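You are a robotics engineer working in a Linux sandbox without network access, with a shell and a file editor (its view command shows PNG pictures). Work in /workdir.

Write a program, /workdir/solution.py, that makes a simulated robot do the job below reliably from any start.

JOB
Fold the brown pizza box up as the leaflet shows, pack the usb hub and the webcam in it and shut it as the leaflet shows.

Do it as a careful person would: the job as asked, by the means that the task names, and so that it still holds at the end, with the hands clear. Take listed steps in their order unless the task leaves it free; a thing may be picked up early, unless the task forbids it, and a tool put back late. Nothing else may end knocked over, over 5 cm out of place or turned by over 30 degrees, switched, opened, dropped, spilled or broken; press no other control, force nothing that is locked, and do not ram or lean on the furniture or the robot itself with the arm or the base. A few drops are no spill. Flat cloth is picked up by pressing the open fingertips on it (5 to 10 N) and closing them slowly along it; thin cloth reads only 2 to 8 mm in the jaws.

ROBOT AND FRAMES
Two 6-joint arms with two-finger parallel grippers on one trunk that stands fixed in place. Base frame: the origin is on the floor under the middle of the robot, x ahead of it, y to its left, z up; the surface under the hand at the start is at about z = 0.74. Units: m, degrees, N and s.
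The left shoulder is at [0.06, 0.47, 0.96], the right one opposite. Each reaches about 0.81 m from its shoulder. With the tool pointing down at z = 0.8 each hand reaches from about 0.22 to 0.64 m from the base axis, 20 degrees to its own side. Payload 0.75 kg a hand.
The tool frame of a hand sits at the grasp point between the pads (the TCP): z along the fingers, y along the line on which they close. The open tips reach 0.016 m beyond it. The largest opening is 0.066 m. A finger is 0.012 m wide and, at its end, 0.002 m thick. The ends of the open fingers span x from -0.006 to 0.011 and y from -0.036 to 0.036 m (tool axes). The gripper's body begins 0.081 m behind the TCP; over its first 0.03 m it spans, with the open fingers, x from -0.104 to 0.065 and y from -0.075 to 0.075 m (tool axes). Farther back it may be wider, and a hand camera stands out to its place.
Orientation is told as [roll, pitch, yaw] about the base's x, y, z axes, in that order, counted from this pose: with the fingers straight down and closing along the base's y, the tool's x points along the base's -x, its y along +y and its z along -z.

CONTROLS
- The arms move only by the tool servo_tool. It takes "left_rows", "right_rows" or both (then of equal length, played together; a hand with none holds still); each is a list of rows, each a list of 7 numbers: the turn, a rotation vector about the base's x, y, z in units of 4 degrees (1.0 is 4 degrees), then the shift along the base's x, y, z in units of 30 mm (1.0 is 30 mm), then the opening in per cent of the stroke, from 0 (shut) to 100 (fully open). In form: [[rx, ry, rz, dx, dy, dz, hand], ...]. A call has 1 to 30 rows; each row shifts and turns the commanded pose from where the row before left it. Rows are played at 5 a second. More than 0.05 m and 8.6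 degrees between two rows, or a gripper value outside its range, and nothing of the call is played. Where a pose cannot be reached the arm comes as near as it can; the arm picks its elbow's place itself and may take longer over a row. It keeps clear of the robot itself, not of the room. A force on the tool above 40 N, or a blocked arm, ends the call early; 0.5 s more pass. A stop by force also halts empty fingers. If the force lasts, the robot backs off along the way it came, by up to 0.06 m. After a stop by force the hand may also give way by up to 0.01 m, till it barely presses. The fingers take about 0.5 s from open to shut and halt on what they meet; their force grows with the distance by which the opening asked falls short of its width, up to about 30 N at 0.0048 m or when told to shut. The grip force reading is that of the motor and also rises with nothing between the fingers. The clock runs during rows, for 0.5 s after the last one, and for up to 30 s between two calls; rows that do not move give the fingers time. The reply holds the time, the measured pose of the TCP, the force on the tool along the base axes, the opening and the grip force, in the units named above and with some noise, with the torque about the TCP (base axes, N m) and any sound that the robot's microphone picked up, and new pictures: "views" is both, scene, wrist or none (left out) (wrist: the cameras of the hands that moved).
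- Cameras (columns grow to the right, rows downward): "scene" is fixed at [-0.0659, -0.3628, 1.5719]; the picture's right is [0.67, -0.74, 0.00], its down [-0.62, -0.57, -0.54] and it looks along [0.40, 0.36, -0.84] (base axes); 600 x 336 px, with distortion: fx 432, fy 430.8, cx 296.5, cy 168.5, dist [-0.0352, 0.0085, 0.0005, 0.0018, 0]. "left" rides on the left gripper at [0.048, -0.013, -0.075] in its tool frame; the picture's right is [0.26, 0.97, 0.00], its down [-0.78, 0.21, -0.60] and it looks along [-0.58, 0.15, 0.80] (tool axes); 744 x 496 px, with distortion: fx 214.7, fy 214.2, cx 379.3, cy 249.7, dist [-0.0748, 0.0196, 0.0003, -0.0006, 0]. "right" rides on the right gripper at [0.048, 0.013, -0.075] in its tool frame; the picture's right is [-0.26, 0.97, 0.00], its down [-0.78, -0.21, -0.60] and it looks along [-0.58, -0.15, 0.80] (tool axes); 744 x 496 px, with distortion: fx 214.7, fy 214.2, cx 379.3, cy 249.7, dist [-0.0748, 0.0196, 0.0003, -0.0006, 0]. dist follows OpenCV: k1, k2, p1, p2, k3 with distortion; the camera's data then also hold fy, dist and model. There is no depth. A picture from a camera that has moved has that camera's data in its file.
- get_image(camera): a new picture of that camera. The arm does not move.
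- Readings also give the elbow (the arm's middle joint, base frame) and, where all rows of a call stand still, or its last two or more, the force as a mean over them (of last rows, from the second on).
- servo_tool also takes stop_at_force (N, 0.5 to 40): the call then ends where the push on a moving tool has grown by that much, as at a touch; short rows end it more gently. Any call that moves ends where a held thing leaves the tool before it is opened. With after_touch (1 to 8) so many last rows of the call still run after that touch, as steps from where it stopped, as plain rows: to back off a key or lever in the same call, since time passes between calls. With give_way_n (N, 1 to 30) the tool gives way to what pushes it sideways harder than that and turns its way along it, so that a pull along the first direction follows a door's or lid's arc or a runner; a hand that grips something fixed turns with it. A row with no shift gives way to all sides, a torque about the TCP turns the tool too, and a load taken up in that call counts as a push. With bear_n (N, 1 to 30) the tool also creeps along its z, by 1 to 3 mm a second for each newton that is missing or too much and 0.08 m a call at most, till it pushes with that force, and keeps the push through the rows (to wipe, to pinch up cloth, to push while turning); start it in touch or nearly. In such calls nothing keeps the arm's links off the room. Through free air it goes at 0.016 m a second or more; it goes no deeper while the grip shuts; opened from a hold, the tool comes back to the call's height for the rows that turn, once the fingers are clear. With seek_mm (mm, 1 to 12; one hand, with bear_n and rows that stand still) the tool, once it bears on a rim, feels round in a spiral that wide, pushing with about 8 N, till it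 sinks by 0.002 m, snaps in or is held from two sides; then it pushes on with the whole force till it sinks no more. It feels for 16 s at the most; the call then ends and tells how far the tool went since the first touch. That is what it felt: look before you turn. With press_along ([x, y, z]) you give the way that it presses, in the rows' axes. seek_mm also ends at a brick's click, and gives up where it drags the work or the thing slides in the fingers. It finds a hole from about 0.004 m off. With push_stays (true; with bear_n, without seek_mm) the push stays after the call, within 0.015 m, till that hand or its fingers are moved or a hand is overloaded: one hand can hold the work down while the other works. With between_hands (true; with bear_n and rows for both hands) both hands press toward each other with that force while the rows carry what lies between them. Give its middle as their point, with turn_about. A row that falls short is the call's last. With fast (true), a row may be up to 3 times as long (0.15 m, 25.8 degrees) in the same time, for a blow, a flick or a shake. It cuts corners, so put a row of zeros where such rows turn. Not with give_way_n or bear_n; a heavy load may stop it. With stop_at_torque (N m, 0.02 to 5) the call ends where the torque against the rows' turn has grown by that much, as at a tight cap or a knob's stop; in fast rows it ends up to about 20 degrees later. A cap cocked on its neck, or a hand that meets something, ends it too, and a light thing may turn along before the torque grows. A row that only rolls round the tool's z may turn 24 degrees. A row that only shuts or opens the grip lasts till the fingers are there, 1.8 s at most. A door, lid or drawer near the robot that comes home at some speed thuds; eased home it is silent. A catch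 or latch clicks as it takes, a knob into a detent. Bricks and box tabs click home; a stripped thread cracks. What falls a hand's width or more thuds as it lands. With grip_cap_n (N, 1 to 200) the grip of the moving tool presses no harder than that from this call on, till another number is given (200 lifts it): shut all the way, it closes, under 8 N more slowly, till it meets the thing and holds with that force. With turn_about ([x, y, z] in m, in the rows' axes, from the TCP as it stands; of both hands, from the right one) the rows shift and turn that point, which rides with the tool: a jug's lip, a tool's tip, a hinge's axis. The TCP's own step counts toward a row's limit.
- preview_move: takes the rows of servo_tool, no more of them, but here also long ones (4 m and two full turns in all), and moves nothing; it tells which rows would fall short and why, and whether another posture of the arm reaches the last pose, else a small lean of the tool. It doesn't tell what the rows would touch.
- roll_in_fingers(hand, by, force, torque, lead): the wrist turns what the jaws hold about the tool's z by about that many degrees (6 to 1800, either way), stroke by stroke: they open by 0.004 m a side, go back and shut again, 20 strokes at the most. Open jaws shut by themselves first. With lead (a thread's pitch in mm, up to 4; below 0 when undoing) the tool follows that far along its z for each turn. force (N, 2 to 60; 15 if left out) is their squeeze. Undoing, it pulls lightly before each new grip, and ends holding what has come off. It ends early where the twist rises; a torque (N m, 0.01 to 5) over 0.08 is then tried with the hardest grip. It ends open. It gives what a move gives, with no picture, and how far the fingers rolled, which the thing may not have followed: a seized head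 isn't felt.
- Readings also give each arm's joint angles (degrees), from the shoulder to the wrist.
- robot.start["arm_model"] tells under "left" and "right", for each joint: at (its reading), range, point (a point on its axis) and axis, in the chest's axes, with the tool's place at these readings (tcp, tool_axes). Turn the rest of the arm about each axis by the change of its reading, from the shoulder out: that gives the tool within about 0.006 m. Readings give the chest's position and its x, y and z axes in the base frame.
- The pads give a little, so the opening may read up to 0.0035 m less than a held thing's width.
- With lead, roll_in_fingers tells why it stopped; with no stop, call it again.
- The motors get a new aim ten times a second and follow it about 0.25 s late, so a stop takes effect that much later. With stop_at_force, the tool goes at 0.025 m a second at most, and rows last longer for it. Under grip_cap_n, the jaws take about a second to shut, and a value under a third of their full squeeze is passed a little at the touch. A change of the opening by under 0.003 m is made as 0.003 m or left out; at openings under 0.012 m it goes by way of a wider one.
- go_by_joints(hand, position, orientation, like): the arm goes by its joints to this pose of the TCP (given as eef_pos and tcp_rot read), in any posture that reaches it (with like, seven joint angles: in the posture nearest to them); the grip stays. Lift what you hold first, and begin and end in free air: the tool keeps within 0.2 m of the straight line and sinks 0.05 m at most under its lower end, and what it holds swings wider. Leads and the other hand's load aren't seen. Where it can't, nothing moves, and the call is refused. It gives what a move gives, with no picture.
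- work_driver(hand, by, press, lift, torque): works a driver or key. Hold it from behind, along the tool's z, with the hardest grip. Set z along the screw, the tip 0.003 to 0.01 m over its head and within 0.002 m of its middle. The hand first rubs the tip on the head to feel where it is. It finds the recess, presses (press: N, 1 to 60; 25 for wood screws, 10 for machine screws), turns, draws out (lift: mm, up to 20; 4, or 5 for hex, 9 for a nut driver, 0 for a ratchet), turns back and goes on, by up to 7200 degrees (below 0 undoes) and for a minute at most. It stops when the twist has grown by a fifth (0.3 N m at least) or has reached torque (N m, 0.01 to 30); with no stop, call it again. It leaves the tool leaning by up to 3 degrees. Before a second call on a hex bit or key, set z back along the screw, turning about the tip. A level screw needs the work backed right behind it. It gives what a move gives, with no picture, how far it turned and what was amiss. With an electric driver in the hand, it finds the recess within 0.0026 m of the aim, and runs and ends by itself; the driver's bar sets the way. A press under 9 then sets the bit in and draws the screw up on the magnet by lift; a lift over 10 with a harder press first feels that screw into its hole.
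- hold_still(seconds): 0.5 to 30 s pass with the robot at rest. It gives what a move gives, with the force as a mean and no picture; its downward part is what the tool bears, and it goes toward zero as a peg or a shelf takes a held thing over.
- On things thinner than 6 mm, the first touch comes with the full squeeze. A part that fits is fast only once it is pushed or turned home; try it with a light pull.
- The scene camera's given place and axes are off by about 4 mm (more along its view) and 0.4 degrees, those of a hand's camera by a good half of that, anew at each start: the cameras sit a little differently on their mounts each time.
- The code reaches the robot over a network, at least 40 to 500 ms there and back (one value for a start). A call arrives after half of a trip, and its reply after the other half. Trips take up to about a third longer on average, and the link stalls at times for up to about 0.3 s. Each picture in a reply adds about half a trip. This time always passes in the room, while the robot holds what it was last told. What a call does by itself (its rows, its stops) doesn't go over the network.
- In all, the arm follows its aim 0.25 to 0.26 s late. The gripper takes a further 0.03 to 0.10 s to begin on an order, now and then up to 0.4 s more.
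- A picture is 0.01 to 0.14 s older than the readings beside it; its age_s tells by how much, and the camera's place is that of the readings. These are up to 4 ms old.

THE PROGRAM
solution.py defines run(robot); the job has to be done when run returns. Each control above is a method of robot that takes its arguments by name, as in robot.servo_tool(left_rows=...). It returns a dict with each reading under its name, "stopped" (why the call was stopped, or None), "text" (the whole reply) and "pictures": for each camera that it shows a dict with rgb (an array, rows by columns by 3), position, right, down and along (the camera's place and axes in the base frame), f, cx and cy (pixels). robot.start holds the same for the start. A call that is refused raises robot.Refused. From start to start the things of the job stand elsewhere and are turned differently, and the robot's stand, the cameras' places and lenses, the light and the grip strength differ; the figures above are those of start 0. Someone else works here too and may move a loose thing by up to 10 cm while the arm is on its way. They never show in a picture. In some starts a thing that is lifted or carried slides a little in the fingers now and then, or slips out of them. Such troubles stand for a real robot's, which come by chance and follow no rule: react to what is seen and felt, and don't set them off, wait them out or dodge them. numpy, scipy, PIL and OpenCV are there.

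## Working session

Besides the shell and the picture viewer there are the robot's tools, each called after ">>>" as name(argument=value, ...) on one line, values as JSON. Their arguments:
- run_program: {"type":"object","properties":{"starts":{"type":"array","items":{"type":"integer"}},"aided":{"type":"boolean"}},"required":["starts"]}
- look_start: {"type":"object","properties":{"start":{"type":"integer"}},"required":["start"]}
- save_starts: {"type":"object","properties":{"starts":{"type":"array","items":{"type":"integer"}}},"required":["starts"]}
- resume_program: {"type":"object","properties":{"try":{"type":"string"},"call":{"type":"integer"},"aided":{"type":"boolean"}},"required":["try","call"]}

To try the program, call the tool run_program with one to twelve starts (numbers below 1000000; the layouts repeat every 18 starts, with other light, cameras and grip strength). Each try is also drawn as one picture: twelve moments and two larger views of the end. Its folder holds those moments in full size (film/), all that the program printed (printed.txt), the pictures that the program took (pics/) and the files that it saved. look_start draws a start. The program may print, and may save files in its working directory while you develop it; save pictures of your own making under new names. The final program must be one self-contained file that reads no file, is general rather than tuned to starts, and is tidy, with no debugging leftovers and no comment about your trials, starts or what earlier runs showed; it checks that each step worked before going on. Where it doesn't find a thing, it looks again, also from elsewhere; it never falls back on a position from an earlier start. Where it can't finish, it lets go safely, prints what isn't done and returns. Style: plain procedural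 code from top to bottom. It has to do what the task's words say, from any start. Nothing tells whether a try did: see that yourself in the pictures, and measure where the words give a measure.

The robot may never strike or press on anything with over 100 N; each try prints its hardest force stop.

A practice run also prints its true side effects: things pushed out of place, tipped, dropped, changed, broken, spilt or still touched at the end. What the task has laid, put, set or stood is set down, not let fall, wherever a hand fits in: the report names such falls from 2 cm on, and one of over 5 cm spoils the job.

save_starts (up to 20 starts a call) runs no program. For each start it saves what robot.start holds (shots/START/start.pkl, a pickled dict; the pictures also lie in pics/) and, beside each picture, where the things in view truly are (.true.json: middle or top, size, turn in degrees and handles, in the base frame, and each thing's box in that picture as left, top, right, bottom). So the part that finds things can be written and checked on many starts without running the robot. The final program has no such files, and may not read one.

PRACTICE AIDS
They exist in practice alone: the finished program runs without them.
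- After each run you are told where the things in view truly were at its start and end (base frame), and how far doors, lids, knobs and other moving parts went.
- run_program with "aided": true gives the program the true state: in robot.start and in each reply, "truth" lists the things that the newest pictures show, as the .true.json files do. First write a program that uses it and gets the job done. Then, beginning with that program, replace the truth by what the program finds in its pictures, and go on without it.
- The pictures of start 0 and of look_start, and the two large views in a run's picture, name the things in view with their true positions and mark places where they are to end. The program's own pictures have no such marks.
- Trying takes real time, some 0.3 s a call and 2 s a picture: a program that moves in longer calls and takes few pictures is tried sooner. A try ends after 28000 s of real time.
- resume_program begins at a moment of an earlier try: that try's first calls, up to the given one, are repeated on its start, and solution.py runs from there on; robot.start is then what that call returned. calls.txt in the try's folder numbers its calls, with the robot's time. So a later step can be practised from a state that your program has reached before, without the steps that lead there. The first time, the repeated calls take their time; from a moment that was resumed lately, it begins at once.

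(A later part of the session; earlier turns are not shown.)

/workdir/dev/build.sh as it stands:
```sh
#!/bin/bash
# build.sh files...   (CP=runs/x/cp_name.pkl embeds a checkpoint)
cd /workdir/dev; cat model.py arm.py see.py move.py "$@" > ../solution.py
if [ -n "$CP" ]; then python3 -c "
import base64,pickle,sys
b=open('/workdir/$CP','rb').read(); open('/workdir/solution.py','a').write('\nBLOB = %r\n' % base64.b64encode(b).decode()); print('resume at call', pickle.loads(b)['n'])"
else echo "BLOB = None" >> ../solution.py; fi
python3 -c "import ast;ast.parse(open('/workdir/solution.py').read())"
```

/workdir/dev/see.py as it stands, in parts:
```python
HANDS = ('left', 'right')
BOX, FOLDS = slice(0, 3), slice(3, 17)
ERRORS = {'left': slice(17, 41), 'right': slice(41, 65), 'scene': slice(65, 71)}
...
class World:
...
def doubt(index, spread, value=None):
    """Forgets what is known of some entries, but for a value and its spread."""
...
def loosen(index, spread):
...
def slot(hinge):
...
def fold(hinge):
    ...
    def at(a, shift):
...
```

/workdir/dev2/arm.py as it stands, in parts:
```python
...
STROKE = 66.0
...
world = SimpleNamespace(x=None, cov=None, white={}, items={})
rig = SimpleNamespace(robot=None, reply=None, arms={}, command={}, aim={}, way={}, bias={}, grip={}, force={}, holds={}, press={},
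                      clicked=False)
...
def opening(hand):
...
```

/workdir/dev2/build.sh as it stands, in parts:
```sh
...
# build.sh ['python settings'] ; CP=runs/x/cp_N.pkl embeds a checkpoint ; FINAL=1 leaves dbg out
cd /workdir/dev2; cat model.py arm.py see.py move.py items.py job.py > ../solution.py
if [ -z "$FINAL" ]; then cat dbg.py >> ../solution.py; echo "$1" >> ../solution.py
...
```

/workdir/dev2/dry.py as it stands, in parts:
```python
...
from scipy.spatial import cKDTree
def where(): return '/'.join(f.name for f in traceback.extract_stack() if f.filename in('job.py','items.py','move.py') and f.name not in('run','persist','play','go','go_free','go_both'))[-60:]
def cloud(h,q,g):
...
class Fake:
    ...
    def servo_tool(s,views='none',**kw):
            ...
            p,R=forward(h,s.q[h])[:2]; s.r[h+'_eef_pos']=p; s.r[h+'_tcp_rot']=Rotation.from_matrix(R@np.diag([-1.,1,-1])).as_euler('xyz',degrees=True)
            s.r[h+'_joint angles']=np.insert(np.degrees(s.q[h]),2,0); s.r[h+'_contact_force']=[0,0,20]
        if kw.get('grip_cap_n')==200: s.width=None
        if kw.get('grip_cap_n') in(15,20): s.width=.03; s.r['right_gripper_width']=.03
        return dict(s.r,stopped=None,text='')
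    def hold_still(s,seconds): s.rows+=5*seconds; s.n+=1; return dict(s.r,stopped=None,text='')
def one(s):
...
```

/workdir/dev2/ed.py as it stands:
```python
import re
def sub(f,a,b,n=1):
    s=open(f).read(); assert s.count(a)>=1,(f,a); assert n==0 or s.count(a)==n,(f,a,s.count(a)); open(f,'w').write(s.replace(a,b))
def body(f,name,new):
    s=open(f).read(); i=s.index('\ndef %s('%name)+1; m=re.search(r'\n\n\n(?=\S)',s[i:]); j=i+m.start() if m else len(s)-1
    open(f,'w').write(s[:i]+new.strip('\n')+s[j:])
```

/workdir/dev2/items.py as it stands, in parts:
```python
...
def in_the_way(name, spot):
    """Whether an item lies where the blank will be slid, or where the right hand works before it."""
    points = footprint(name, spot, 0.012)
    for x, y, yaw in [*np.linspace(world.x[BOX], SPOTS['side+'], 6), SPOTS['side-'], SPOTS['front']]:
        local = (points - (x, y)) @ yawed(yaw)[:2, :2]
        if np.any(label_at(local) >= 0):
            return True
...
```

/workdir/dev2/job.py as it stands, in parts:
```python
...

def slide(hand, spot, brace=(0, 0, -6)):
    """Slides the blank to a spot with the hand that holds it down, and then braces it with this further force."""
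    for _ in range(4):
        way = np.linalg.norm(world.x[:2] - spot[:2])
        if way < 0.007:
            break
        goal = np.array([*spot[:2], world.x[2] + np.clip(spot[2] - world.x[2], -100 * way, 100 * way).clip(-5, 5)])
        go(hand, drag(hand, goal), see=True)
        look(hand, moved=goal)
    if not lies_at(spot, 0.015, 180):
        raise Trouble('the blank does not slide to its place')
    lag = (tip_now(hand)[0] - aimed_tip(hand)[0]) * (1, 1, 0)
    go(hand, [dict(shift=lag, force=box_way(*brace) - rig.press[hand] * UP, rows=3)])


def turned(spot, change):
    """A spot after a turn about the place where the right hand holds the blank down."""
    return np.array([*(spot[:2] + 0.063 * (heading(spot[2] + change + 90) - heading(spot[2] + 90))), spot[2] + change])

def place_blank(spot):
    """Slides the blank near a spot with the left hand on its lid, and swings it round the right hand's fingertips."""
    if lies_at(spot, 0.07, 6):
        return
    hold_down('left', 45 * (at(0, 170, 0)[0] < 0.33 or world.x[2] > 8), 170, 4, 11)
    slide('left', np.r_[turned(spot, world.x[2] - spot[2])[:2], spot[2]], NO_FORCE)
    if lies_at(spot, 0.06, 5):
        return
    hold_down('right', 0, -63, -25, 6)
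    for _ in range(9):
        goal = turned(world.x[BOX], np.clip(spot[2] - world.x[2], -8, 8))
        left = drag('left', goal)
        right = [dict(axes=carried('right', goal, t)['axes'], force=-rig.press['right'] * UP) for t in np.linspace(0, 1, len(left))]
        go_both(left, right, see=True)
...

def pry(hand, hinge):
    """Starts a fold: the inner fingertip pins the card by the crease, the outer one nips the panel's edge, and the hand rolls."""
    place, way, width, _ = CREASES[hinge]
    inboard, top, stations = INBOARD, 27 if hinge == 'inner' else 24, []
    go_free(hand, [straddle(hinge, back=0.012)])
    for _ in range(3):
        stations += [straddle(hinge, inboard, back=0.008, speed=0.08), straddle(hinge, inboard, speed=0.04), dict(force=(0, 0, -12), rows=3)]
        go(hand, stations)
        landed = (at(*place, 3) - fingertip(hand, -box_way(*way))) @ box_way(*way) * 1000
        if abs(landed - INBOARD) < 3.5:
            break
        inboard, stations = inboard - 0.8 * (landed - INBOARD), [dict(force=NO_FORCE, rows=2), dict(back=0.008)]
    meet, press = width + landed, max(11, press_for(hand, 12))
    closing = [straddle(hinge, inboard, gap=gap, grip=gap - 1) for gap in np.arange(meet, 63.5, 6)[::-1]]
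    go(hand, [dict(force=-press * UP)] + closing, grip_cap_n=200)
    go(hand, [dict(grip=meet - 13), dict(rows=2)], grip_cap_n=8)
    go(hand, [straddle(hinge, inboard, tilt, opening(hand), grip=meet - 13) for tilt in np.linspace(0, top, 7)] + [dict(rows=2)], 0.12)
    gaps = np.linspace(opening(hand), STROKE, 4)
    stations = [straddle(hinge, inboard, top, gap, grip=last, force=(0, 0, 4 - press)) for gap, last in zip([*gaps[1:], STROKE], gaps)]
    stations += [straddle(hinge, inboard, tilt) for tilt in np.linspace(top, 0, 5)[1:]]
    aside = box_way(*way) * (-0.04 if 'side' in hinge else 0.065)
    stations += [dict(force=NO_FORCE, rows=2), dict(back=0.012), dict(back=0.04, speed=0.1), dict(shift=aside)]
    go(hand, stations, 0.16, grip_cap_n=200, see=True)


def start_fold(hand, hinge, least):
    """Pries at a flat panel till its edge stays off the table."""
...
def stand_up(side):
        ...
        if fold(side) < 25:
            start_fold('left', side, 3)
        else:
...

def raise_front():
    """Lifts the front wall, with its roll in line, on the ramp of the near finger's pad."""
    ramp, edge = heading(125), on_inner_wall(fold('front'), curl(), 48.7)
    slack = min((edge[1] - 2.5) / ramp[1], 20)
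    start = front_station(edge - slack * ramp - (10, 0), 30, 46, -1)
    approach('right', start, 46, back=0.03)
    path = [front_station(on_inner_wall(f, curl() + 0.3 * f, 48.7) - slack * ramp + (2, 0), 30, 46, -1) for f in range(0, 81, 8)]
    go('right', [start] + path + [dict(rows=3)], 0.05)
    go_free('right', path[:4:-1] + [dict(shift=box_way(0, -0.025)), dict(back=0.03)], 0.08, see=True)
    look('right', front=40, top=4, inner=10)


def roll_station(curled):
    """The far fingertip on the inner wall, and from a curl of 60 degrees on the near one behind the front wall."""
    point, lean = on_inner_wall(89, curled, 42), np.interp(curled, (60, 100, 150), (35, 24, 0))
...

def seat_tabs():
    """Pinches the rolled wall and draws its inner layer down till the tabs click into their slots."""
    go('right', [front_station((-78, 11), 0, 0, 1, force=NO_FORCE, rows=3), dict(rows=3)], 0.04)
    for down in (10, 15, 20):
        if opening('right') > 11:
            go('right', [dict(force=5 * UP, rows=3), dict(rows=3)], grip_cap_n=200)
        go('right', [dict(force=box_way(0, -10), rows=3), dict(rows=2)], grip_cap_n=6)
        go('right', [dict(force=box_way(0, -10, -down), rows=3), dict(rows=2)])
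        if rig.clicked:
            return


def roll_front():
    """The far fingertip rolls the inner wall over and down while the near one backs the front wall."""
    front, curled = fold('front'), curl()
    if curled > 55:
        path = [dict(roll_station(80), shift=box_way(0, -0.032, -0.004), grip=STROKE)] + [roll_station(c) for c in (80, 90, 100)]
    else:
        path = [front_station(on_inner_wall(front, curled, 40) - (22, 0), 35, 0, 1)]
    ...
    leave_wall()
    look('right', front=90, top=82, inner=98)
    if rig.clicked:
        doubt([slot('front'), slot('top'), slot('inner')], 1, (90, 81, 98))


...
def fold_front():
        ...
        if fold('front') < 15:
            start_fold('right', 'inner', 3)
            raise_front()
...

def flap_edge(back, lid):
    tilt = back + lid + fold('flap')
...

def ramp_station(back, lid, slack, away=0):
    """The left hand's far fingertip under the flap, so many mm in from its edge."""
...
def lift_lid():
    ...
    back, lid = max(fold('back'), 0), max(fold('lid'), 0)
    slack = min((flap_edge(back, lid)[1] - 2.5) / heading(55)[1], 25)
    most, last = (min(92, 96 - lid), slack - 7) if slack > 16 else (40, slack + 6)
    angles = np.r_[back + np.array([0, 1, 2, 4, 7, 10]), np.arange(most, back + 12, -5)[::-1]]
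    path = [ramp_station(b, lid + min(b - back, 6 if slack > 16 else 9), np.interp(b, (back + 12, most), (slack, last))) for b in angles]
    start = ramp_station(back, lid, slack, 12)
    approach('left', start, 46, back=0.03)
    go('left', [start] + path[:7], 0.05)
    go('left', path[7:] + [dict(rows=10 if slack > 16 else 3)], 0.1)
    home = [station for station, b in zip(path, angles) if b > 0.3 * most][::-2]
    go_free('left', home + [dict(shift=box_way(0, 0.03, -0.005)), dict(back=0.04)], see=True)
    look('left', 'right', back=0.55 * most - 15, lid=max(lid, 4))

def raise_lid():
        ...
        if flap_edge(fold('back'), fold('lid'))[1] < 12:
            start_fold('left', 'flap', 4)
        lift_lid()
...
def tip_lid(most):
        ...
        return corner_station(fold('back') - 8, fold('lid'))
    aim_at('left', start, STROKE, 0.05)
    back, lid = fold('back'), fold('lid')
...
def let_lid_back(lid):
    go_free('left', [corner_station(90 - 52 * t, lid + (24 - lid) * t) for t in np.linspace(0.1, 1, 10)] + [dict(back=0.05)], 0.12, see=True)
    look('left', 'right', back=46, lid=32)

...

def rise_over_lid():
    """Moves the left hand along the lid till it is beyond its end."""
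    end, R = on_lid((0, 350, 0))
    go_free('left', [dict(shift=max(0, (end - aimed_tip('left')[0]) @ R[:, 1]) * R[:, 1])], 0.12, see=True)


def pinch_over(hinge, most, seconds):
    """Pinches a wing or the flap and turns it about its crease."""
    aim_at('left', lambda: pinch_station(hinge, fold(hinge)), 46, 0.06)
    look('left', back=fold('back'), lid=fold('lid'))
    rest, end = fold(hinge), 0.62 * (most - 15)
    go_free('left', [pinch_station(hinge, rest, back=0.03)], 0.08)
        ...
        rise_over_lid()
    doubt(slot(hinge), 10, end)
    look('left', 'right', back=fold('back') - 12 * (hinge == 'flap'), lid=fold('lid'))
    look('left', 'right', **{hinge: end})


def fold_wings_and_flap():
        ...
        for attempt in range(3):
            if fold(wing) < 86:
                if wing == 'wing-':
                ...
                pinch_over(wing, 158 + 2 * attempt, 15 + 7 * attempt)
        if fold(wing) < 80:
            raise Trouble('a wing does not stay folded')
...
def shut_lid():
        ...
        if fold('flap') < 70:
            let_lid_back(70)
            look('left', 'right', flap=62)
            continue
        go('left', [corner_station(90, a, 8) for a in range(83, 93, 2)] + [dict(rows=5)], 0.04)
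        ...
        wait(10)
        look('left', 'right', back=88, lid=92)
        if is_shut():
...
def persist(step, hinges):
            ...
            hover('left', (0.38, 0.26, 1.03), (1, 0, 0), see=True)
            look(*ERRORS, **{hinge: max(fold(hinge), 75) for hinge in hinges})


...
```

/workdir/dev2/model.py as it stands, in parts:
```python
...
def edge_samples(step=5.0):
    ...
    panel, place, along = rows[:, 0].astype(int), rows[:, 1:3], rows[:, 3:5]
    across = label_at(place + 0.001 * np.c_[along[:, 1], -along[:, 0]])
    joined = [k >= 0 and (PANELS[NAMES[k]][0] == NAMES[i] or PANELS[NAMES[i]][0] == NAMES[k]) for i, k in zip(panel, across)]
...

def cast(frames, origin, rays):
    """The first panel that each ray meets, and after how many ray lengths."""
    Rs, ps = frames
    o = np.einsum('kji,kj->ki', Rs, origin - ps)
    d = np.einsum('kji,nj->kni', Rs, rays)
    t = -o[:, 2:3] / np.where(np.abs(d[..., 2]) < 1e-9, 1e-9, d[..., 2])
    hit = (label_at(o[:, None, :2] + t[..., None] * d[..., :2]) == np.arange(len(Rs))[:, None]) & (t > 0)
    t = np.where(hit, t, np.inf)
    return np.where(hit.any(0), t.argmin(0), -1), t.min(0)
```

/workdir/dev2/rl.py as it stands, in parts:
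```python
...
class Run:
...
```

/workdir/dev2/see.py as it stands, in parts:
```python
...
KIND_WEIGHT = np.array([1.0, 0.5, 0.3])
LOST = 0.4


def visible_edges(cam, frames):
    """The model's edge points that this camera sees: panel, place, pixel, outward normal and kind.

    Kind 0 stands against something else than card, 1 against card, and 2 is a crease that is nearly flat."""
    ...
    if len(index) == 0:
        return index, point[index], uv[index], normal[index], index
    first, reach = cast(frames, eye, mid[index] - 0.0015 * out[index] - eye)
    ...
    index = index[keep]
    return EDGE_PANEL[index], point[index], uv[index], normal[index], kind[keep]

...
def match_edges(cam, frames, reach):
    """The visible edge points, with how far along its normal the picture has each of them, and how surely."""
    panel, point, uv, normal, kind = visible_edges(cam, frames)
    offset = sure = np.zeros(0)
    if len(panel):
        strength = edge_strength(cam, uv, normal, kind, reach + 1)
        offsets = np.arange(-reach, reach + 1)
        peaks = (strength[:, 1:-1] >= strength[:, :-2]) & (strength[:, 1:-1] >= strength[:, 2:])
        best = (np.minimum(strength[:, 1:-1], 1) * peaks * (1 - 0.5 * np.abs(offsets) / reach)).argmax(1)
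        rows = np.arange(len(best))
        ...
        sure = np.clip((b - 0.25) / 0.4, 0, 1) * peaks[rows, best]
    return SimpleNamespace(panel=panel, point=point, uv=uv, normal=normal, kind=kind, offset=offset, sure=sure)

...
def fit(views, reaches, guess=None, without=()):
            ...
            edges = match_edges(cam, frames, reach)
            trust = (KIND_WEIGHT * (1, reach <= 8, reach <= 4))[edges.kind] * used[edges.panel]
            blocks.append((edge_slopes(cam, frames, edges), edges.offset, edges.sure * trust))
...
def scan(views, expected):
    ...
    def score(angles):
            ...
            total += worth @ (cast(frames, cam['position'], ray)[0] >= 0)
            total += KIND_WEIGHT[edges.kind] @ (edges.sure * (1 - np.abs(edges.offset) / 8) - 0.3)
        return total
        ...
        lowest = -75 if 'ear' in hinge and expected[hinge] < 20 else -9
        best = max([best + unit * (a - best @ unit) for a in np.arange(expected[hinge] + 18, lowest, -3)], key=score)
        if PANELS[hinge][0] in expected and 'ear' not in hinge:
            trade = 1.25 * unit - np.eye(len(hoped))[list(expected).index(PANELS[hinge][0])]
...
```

```bash
cd /workdir/dev2; cp -r /workdir/dev2 /workdir/bak_dev2_b; python3 - <<'E'
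from ed import *
# ---- placing the blank
body('job.py','slide','''
def slide(hand, spot, brace=(0, 0, -6)):
    """Slides the blank to a spot with the hand that holds it down, and then braces it with this further force."""
    for _ in range(4):
        way = np.linalg.norm(world.x[:2] - spot[:2])
        if way < 0.007:
            break
        goal = np.array([*spot[:2], world.x[2] + np.clip(spot[2] - world.x[2], -100 * way, 100 * way).clip(-5, 5)])
        go(hand, drag(hand, goal), see=True)
        look(hand, moved=goal)
    if not lies_at(spot, 0.015, 180):
        raise Trouble('the blank does not slide to its place')
    lag = (tip_now(hand)[0] - aimed_tip(hand)[0]) * (1, 1, 0)
    go(hand, [dict(shift=lag, force=box_way(*brace) - rig.press[hand] * UP, rows=3)])
    if np.linalg.norm(rig.reply[hand + '_contact_force']) > 26:
        go(hand, [dict(force=rig.force[hand] + 4 * UP, rows=2)])
''')
body('job.py','turned','''
def turning_spot(spot):
    """Where the blank can be turned to a spot's yaw without its corners reaching far out."""
    return np.array([spot[0] - 0.001 * max(abs(world.x[2]) - 5, 0), spot[1], world.x[2]])


def swing_blank(yaw, pivot):
    """The right hand swings the blank round the place where the left one holds it down."""
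    hold_down('right', 30 * (world.x[2] < yaw), -165, -25, 9)
    for _ in range(8):
        change = np.clip(yaw - world.x[2], -8, 8)
        goal = world.x[BOX] + (*(box_way(*pivot) - yawed(change) @ box_way(*pivot))[:2] / 1000, change)
        right = drag('right', goal)
        left = [dict(axes=carried('left', goal, t)['axes'], force=-rig.press['left'] * UP) for t in np.linspace(0, 1, len(right))]
        go_both(left, right, see=True)
        look(*HANDS, moved=goal)
        if abs(world.x[2] - yaw) < 3:
            break
    withdraw('right')
''')
body('job.py','place_blank','''
def place_blank(spot):
    """Slides and turns the blank till it lies near a spot."""
    pivot = 45 * (at(0, 55, 0)[0] < 0.33 or world.x[2] > 8), 55
    for _ in range(4):
        if lies_at(spot, 0.06, 6):
            return
        hold_down('left', *pivot, 15, 11)
        slide('left', np.r_[turning_spot(spot)[:2], spot[2]], NO_FORCE)
        if abs(world.x[2] - spot[2]) > 5:
            swing_blank(spot[2], pivot)
    raise Trouble('the blank does not turn to its place')
''')
sub('items.py',"""    points = footprint(name, spot, 0.012)
    for x, y, yaw in [*np.linspace(world.x[BOX], SPOTS['side+'], 6), SPOTS['side-'], SPOTS['front']]:""",
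"""    points, via = footprint(name, spot, 0.012), turning_spot(SPOTS['side+'])
    for x, y, yaw in [*np.linspace(world.x[BOX], via, 5), *np.linspace(via, SPOTS['side+'], 4), SPOTS['side-'], SPOTS['front']]:""")
# ---- prying
body('job.py','pry','''
def pry(hand, hinge):
    """Starts a fold: the inner fingertip pins the card by the crease, the outer one nips the panel's edge, and the hand rolls.

    Tells whether the edge stayed in the jaws."""
    place, way, width, _ = CREASES[hinge]
    inboard, top, wide, stations = INBOARD, 27 if hinge == 'inner' else 24, min(STROKE, width + INBOARD + 7), []
    go_free(hand, [straddle(hinge, gap=wide, back=0.012)])
    for _ in range(3):
        stations += [straddle(hinge, inboard, gap=wide, back=0.008, speed=0.08), straddle(hinge, inboard, gap=wide, speed=0.04)]
        go(hand, stations + [dict(force=(0, 0, -12), rows=3)])
        landed = (at(*place, 3) - fingertip(hand, -box_way(*way))) @ box_way(*way) * 1000
        if abs(landed - INBOARD) < 3.5:
            break
        inboard, stations = inboard - 0.8 * (landed - INBOARD), [dict(force=NO_FORCE, rows=2), dict(back=0.008)]
    meet, press = width + landed, max(11, press_for(hand, 12))
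    closing = [straddle(hinge, inboard, gap=gap, grip=gap - 1) for gap in np.arange(meet, wide - 2.5, 6)[::-1]]
    go(hand, [dict(force=-press * UP)] + closing, grip_cap_n=200)
    go(hand, [dict(grip=meet - 13), dict(rows=2)], grip_cap_n=8)
    go(hand, [straddle(hinge, inboard, tilt, opening(hand), grip=meet - 13) for tilt in np.linspace(0, top, 7)] + [dict(rows=2)], 0.12)
    held, gaps = rig.reply[hand + '_gripper_force'] > 2.5, np.linspace(opening(hand), STROKE, 4)
    stations = [straddle(hinge, inboard, top, gap, grip=last, force=(0, 0, 4 - press)) for gap, last in zip([*gaps[1:], STROKE], gaps)]
    stations += [straddle(hinge, inboard, tilt) for tilt in np.linspace(top, 0, 5)[1:]]
    go(hand, stations + [dict(force=NO_FORCE, rows=2), dict(back=0.012), dict(back=0.04, speed=0.1)], 0.16, grip_cap_n=200, see=True)
    return held
''')
body('job.py','start_fold','''
def start_fold(hand, hinge, rest):
    """Pries at a flat panel till it has been bent far enough to stay off the table, at about this angle."""
    aim_at(hand, lambda: straddle(hinge), STROKE, 0.07)
    for _ in range(10):
        held = pry(hand, hinge)
        if held:
            doubt(slot(hinge), 2, max(fold(hinge), rest))
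        look(hand)
        if held:
            return
    raise Trouble('the edge of the %s panel does not come off the table' % hinge)
''')
sub('job.py',"start_fold('left', side, 3)","start_fold('left', side, 9)")
sub('job.py',"start_fold('right', 'inner', 3)","start_fold('right', 'inner', 7)")
sub('job.py',"start_fold('left', 'flap', 4)","start_fold('left', 'flap', 8)")
# ---- front wall
body('job.py','raise_front','''
def raise_front():
    """Slips the near fingertip along the table under the inner wall, and lifts it and the front wall on the ramp of its pad."""
    ramp, edge = heading(125), on_inner_wall(fold('front'), curl(), 48.7)
    slack = min((edge[1] - 1) / ramp[1], 20)
    down = 4 * (slack < 20)
    start = front_station(edge - slack * ramp - (10, 0), 30, 46, -1, force=(0, 0, -down))
    approach('right', start, 46, back=0.03)
    path = [front_station(on_inner_wall(f, curl() + 0.3 * f, 48.7) - slack * ramp + (2, 0), 30, 46, -1,
                          force=(0, max(0, 4 - f / 8), -down * (f == 0))) for f in range(0, 81, 8)]
    go('right', [start, dict(rows=1), path[0], dict(rows=2)] + path[1:] + [dict(rows=3)], 0.05)
    go_free('right', path[:4:-1] + [dict(shift=box_way(0, -0.025)), dict(back=0.03)], 0.08, see=True)
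    look('right', front=40, top=4, inner=10)
''')
body('job.py','seat_tabs','''
def seat_tabs():
    """Pinches the rolled wall, eases the grip and draws the inner layer down till the tabs click into their slots."""
    go('right', [front_station((-78, 11), 0, 0, 1, force=NO_FORCE, rows=3), dict(rows=3)], 0.04)
    for out, down in ((10, 10), (12, 14), (14, 17)):
        if opening('right') > 11:
            go('right', [dict(force=5 * UP, grip=0, rows=3), dict(rows=3)])
        go('right', [dict(force=box_way(0, -out), grip=8.3, rows=3), dict(rows=2)])
        go('right', [dict(force=box_way(0, -out, -down), rows=3), dict(rows=2)])
        if rig.clicked:
            return
''')
sub('job.py',"""        path = [dict(roll_station(80), shift=box_way(0, -0.032, -0.004), grip=STROKE)] + [roll_station(c) for c in (80, 90, 100)]
""","""        path = [front_station(on_inner_wall(f, 72, 42), 35, STROKE, 1) for f in np.linspace(min(front, 60) - 8, 89, 7)]
        path += [roll_station(c) for c in (80, 90, 100)]
""")
sub('job.py',"""    look('right', front=90, top=82, inner=98)
    if rig.clicked:
        doubt([slot('front'), slot('top'), slot('inner')], 1, (90, 81, 98))
""","""    if rig.clicked:
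        doubt([slot('front'), slot('top'), slot('inner')], 1, (90, 81, 98))
        look('right')
    else:
        go_free('right', [dict(shift=box_way(0, -0.05, 0.02))], see=True)
        look(*ERRORS, front=90, top=82, inner=98)
""")
# ---- lid
sub('job.py','''def flap_edge(back, lid):''','''def look_at_lid(**expected):
    """Measures the back wall, the lid and the flap together, with every camera."""
    look(*ERRORS, **{'back': fold('back'), 'lid': fold('lid'), 'flap': fold('flap'), **expected})


def flap_edge(back, lid):''')
body('job.py','ramp_station','''
def ramp_station(back, lid, slack, away=0, **more):
    """The left hand's far fingertip under the flap, so many mm in from its edge."""
    point = flap_edge(back, lid) - slack * heading(max(55, back + lid + fold('flap')))
    return pose(0, *(point + (away - 2, 0)), (0, 30), (1, 0), (0, 1), 46, **more)
''')
sub('job.py',"""    slack = min((flap_edge(back, lid)[1] - 2.5) / heading(55)[1], 25)
""","""    slack = min((flap_edge(back, lid)[1] - 1) / heading(55)[1], 25)
""")
sub('job.py',"""    path = [ramp_station(b, lid + min(b - back, 6 if slack > 16 else 9), np.interp(b, (back + 12, most), (slack, last))) for b in angles]
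    start = ramp_station(back, lid, slack, 12)
    approach('left', start, 46, back=0.03)
    go('left', [start] + path[:7], 0.05)
""","""    lead = 4 * (slack < 25)
    path = [ramp_station(b, lid + min(b - back, 6 if slack > 16 else 9), np.interp(b, (back + 12, most), (slack, last)),
                         force=(0, -lead * max(0, 1 - (b - back) / 7), -lead * (b == back))) for b in angles]
    start = ramp_station(back, lid, slack, 12, force=(0, 0, -lead))
    approach('left', start, 46, back=0.03)
    go('left', [start, dict(rows=1), path[0], dict(rows=2)] + path[1:7], 0.05)
""")
sub('job.py',"look('left', 'right', back=0.55 * most - 15, lid=max(lid, 4))","look_at_lid(back=0.55 * most - 15, lid=max(lid, 4))")
sub('job.py',"aim_at('left', start, STROKE, 0.05)","aim_at('left', start, STROKE, 0.05, ('right', 'scene'))")
sub('job.py',"look('left', 'right', back=46, lid=32)","look_at_lid(back=46, lid=32)")
body('job.py','rise_over_lid','''
def rise_over_lid():
    """Moves the left hand along the lid till it is beyond its end, and then toward its middle."""
    end, R = on_lid((0, 350, 0))
    across, along, _ = (end - aimed_tip('left')[0]) @ R
    go_free('left', [dict(shift=max(0, along) * R[:, 1]), dict(shift=0.7 * across * R[:, 0])], 0.12, see=True)
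''')
sub('job.py',"""    aim_at('left', lambda: pinch_station(hinge, fold(hinge)), 46, 0.06)
    look('left', back=fold('back'), lid=fold('lid'))
""","""    loosen([slot('back'), slot('lid')], 2)
    aim_at('left', lambda: pinch_station(hinge, fold(hinge)), 46, np.interp(fold('back') + fold('lid'), (76, 90), (0.06, 0.03)), ('right',))
""")
sub('job.py',"""    doubt(slot(hinge), 10, end)
    look('left', 'right', back=fold('back') - 12 * (hinge == 'flap'), lid=fold('lid'))
    look('left', 'right', **{hinge: end})
""","""    look_at_lid(**{'back': fold('back') - 12 * (hinge == 'flap'), 'flap': min(fold('flap'), 2), hinge: end})
""")
sub('job.py',"if fold(wing) < 86:","if fold(wing) < 82:")
sub('job.py',"if fold(wing) < 80:","if fold(wing) < 78:")
sub('job.py',"""            let_lid_back(70)
            look('left', 'right', flap=62)
""","""            let_lid_back(70)
""")
sub('job.py',"look('left', 'right', back=88, lid=92)","look(*ERRORS, back=88, lid=92)")
sub('job.py',"""            look(*ERRORS, **{hinge: max(fold(hinge), 75) for hinge in hinges})
""","""            loosen([slot(hinge) for hinge in hinges], 30)
            look(*ERRORS, **{hinge: fold(hinge) for hinge in hinges})
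""")
sub('see.py',"""        best = max([best + unit * (a - best @ unit) for a in np.arange(expected[hinge] + 18, lowest, -3)], key=score)
""","""        highest = min(expected[hinge] + 15 + 2.5 * math.sqrt(world.cov[slot(hinge), slot(hinge)]), 112)
        best = max([best] + [best + unit * (a - best @ unit) for a in np.arange(highest, lowest, -3)], key=score)
""")
sub('dry.py',"s.r[h+'_contact_force']=[0,0,20]","s.r[h+'_contact_force']=[0,0,20]; s.r[h+'_gripper_force']=8")
sub('dry.py',"return dict(s.r,stopped=None,text='')\n    def hold","return dict(s.r,stopped=None,text='click'*('seat' in where()))\n    def hold")
E
cat /tmp/b1.py; cat /tmp/b3.py; time python3 dry.py 7 5 9 6
```

```text
import sys; sys.path.insert(0,'/workdir/dev2')
from rl import *
import time
from multiprocessing import Pool
H=('back','lid','flap','wing+','wing-')
def seq(name):
    """replays the lid-phase looks, carrying the lid's folds on from look to look"""
    R=Run(name); out=[]; carry=None; last=None
    for e in R.log:
        if e['kind']!='look' or not any(k in e['where'] for k in ('pinch_over','let_lid_back')) and not (e['where']=='' and 'wing+' in e['args']): continue
        if e['args']['searched']: continue
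        vs=R.views(e); args={k:v for k,v in e['args'].items() if k in HINGES}; idx=[slot(h) for h in H]
        if carry is not None:
            for h in H:
                if abs(world.x[slot(h)]-last[slot(h)])<1e-6: doubt(slot(h),max(.3,np.sqrt(carry[1][slot(h),slot(h)])),carry[0][slot(h)])
            for h in args:
                if h in('back','lid') and 'pinch' in e['where']: args[h]+=carry[0][slot(h)]-last[slot(h)]
        if args and 'pinch' in e['where'] or 'let_lid' in e['where']:
            for h in H[:3]: args.setdefault(h,fold(h))
        t0=time.time(); r=estimate(vs,**args); carry=(world.x.copy(),world.cov.copy()); last=e['x']; t=e['truth']
        if 'back' in t and 'lid' in t:
            def err(x): return [np.linalg.norm(lid_end(x[slot('back')],x[slot('lid')])-lid_end(t['back'],t['lid']))]+[x[slot(h)]-t.get(h,np.nan) for h in H]
            out.append((name,e['n'],''.join(v['name'][0] for v in vs),bool(args),err(world.x),err(e['x']),time.time()-t0))
    return out
if __name__=='__main__':
    rows=sum(Pool(2).map(seq,sys.argv[1:],1),[]); A=np.array([r[4] for r in rows]); B=np.array([r[5] for r in rows])
    print(len(rows),'cpu %.1f'%np.mean([r[6] for r in rows if r[3]]))
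    for tag,M in (('new',A),('old',B)): print(tag,'rms',fmt(np.sqrt(np.nanmean(M**2,0))),'max',fmt(np.nanmax(np.abs(M),0),0))
    print(' '.join('%s:%d%s%s'%(r[0][9:],r[1],r[2],fmt(r[4],0)) for r in rows if r[4][0]>9 or np.nanmax(np.abs(r[4][1:]))>7)[:1200])
import sys; sys.path.insert(0,'/workdir/dev2')
from rl import *
import lib
for name,n in (('069_start9',79),('069_start14',93)):
    R=Run(name); e=R.look(n); R.use(); world.x=e['x'].copy(); arm=rig.arms['left']
    print(name,fmt(arm.points[1],3),fmt(np.degrees(world.x[17:23]),1),np.degrees(arm.limits).round().tolist())
    for hinge in ('wing+','wing-','flap'):
      for b,l in ((40,26),(46,34),(48,38)):
        world.x[[slot('back'),slot('lid')]]=b,l; o=''
        for a,back in ((0,.06),(0,0),(80,0),(158 if 'w' in hinge else 118,0)):
            s=pinch_station(hinge,a); tip=s['tip']-back*s['axes'][:,2]
            q=posture_for('left',tip,s['axes']); o+=' '+('None' if q is None else fmt(np.degrees(q),0))
        if (b,l)!=(40,26) or name.endswith('9'): print(hinge,b+l,o)
    break
7 calls 206 pics 80 time 590 u->(450 -200 0) w->(300 -200 0) u->(382 42 90) w->(328 42 90)
5 calls 204 pics 78 time 581 w->(300 -200 0) u->(450 -200 0) u->(382 42 90) w->(328 42 90)
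9 calls 189 pics 71 time 556 u->(382 42 90) w->(328 42 90)
6 calls 191 pics 70 time 553 w->(300 -200 0) u->(382 42 90) w->(328 42 90)
real	0m52.223s
user	1m37.737s
sys	0m0.568s
```

```bash
cd /workdir/dev2; python3 - <<'E'
from ed import *
sub('job.py',"'flap': min(fold('flap'), 2)","'flap': fold('flap') * (fold('flap') > 30)")
sub('see.py','''    """The model's edge points that this camera sees: panel, place, pixel, outward normal and kind.
''','''    """The model's edge points that this camera sees: panel, place, pixel, outward normal, kind and pixels per mm.
''')
sub('see.py',"return index, point[index], uv[index], normal[index], index","return index, point[index], uv[index], normal[index], index, size[index]")
sub('see.py',"return EDGE_PANEL[index], point[index], uv[index], normal[index], kind[keep]","return EDGE_PANEL[index], point[index], uv[index], normal[index], kind[keep], size[index]")
sub('see.py','''    """The visible edge points, with how far along its normal the picture has each of them, and how surely."""
    panel, point, uv, normal, kind = visible_edges(cam, frames)
    offset = sure = np.zeros(0)
''','''    """The visible edge points, with how far along its normal the picture has each of them, and how surely.

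    Points that fall on each other, as those of a panel seen edge-on do, share their weight."""
    panel, point, uv, normal, kind, size = visible_edges(cam, frames)
    across, along = (way @ uv.T - np.sum(way * uv, 1)[:, None] for way in (normal, normal[:, ::-1] * (1, -1)))
    weight = KIND_WEIGHT[kind] / np.sum((np.abs(across) < DUP) & (np.abs(along) < 2.5 * size), 1)
    offset = sure = np.zeros(0)
''')
sub('see.py',"kind=kind, offset=offset, sure=sure)","kind=kind, weight=weight, offset=offset, sure=sure)")
sub('see.py',"trust = (KIND_WEIGHT * (1, reach <= 8, reach <= 4))[edges.kind] * used[edges.panel]","trust = edges.weight * np.array([1, reach <= 8, reach <= 4])[edges.kind] * used[edges.panel]")
sub('see.py',"total += KIND_WEIGHT[edges.kind] @ (edges.sure","total += edges.weight @ (edges.sure")
sub('see.py',"LOST = 0.4\n","LOST = 0.4\nDUP = 3\n")
E
cat > /tmp/b4.py <<'E'
import sys; sys.path.insert(0,'/workdir/dev2')
from rl import *
import lib
from multiprocessing import Pool
def seq(name):
    R=Run(name); out=[]
    for e in R.log:
        if e['kind']!='look' or e['args']['searched'] or 'pinch_over' not in e['where']: continue
        w=[h for h in ('wing+','wing-') if h in e['args']]
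        if not w or w[0] not in e['truth']: continue
        t=e['truth']; o='%s L%d %s T%.0f old %.0f:'%(name[6:],e['n'],w[0],t[w[0]],e['x'][slot(w[0])])
        for dup in (1e-9,3):
            lib.DUP=dup; vs=R.views(e)
            estimate(vs,**{'back':t['back'],'lid':t['lid'],'flap':t['flap'],w[0]:e['args'][w[0]]})
            o+=' | %.0f (%.0f %.0f)'%(fold(w[0]),fold('back')-t['back'],fold('lid')-t['lid'])
        out.append(o)
    return out
print('\n'.join(sum(Pool(2).map(seq,sys.argv[1:],1),[])))
E
time python3 /tmp/b4.py 069_start5 069_start6 069_start7 069_start14
```

```text
multiprocessing.pool.RemoteTraceback: 
"""
Traceback (most recent call last):
  File "/tmp/b4.py", line 14, in seq
    estimate(vs,**{'back':t['back'],'lid':t['lid'],'flap':t['flap'],w[0]:e['args'][w[0]]})
                          ~^^^^^^^^
KeyError: 'back'
"""

The above exception was the direct cause of the following exception:

Traceback (most recent call last):
  File "/tmp/b4.py", line 18, in <module>
    print('\n'.join(sum(Pool(2).map(seq,sys.argv[1:],1),[])))
                        ~~~~~~~~~~~^^^^^^^^^^^^^^^^^^^^
KeyError: 'back'

real	4m24.789s
user	6m53.700s
sys	0m1.077s
```

```bash
cd /workdir/dev2; sed -i "s/t=e\['truth'\]; o=/t={**{h:e['x'][slot(h)] for h in HINGES},**e['truth']}; o=/; s/1e-9,3/1e-3,3/" /tmp/b4.py; time python3 /tmp/b4.py 069_start5 069_start6 069_start7 069_start14
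```

```text
art5 L80 wing+ T92 old 92: | 94 (0 -1) | 94 (0 -0)
art5 L84 wing- T93 old 83: | 82 (1 -1) | 91 (1 -1)
art5 L88 wing- T93 old 87: | 88 (-0 -0) | 88 (-0 -0)
art6 L77 wing+ T87 old 87: | 88 (2 -2) | 88 (1 -1)
art6 L81 wing- T92 old 85: | 83 (0 -1) | 93 (0 -1)
art6 L85 wing- T92 old 81: | 78 (2 -2) | 92 (2 -2)
art6 L89 wing- T92 old 82: | 82 (1 -2) | 94 (1 -2)
art7 L89 wing+ T92 old 93: | 93 (-0 -1) | 93 (-0 -1)
art7 L93 wing- T92 old 79: | 83 (-2 2) | 88 (-1 0)
art7 L97 wing- T92 old 83: | 78 (-0 -1) | 90 (-0 -1)
art7 L101 wing- T92 old 79: | 79 (0 0) | 91 (0 0)
art7 L109 wing- T92 old 77: | 84 (-0 -0) | 88 (-0 -0)
art7 L113 wing- T92 old 84: | 84 (0 -0) | 89 (0 -0)
art7 L117 wing- T92 old 88: | 88 (-0 0) | 91 (-0 0)
art14 L97 wing+ T92 old 92: | 94 (1 -2) | 93 (1 -2)
art14 L101 wing- T91 old 82: | 82 (0 -1) | 90 (0 -1)
art14 L105 wing- T93 old 78: | 84 (-0 0) | 92 (-0 0)
art14 L109 wing- T93 old 82: | 82 (-0 1) | 94 (-0 1)
real	6m4.628s
user	10m31.095s
sys	0m1.162s
```

```bash
cd /workdir/dev2; python3 - <<'E'
from ed import *
sub('see.py',"LOST = 0.4\nDUP = 3\n","LOST = 0.4\n"); sub('see.py',"< DUP","< 3")
E
cat > /tmp/p1.py <<'E'
import sys; sys.path.insert(0,'/workdir/dev2')
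from rl import *
import cProfile,pstats
R=Run('069_start5'); e=R.look(84); vs=R.views(e); t=e['truth']
pr=cProfile.Profile(); pr.enable()
estimate(vs,**{'back':t['back'],'lid':t['lid'],'flap':0,'wing-':89}); pr.disable()
print([round(fold(h),1) for h in ('back','lid','flap','wing-')])
s=pstats.Stats(pr); s.sort_stats('tottime')
for k,v in sorted(s.stats.items(),key=lambda kv:-kv[1][3])[:12]: print(k[2],v[0],'%.2f %.2f'%(v[2],v[3]))
E
python3 /tmp/p1.py
```

```text
[np.float64(41.5), np.float64(29.4), np.float64(-2.5), np.float64(91.4)]
estimate 1 0.00 18.41
scan 1 0.00 17.84
<built-in method builtins.max> 113 0.00 17.83
score 309 0.13 17.83
match_edges 634 0.85 11.43
cast 1882 2.57 10.53
visible_edges 634 0.75 6.45
einsum 7949 0.02 5.81
<built-in method numpy._core._multiarray_umath.c_einsum> 7949 5.78 5.78
edge_strength 634 0.86 2.70
label_at 1882 1.49 1.99
<genexpr> 2536 0.01 1.52
```

```bash
cd /workdir/dev2; python3 - <<'E'
from ed import *
body('model.py','cast','''
def cast(frames, origin, rays):
    """The first panel that each ray meets, and after how many ray lengths."""
    Rs, ps = frames
    o = np.einsum('kji,kj->ik', Rs, origin - ps)[..., None]
    d = (Rs.transpose(2, 0, 1).reshape(-1, 3) @ rays.T).reshape(3, len(Rs), -1)
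    t = -o[2] / (d[2] + 1e-12)
    t[(label_at(*(o[:2] + t * d[:2])) != np.arange(len(Rs))[:, None]) | (t <= 0)] = np.inf
    reach = t.min(0)
    return np.where(reach < np.inf, t.argmin(0), -1), reach
''')
body('model.py','label_at','''
def label_at(x, y):
    return LABELS[np.clip(y * 2000 + 400.5, 0, 1099).astype(int), np.clip(x * 2000 + 300.5, 0, 599).astype(int)]
''')
sub('model.py',"label_at(place + 0.001 * np.c_[along[:, 1], -along[:, 0]])","label_at(*(place + 0.001 * np.c_[along[:, 1], -along[:, 0]]).T)")
sub('items.py',"label_at(local)","label_at(*local.T)")
E
grep -n "label_at" *.py | cut -c1-80; OPENBLAS_NUM_THREADS=1 python3 /tmp/p1.py; python3 /tmp/p1.py | head -3
```

```text
items.py:188:        if np.any(label_at(*local.T) >= 0):
model.py:104:def label_at(x, y):
model.py:122:    across = label_at(*(place + 0.001 * np.c_[along[:, 1], -along[:
model.py:153:    t[(label_at(*(o[:2] + t * d[:2])) != np.arange(len(Rs))[:, None
[np.float64(41.5), np.float64(29.4), np.float64(-2.5), np.float64(91.4)]
estimate 1 0.00 12.85
scan 1 0.00 12.36
<built-in method builtins.max> 113 0.01 12.35
score 309 0.15 12.35
match_edges 634 0.98 9.93
visible_edges 634 0.83 4.18
cast 1882 1.64 3.90
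edge_strength 634 0.97 3.14
label_at 1882 1.49 1.86
<genexpr> 2536 0.02 1.79
sample 2536 0.05 1.50
<genexpr> 1902 1.29 1.37
[np.float64(41.5), np.float64(29.4), np.float64(-2.5), np.float64(91.4)]
estimate 1 0.00 9.24
scan 1 0.00 8.87
```

```bash
cd /workdir/dev2; ./build.sh 'GUARD=0; STOP_AT_TROUBLE=False'
```

```text
(no output)
```

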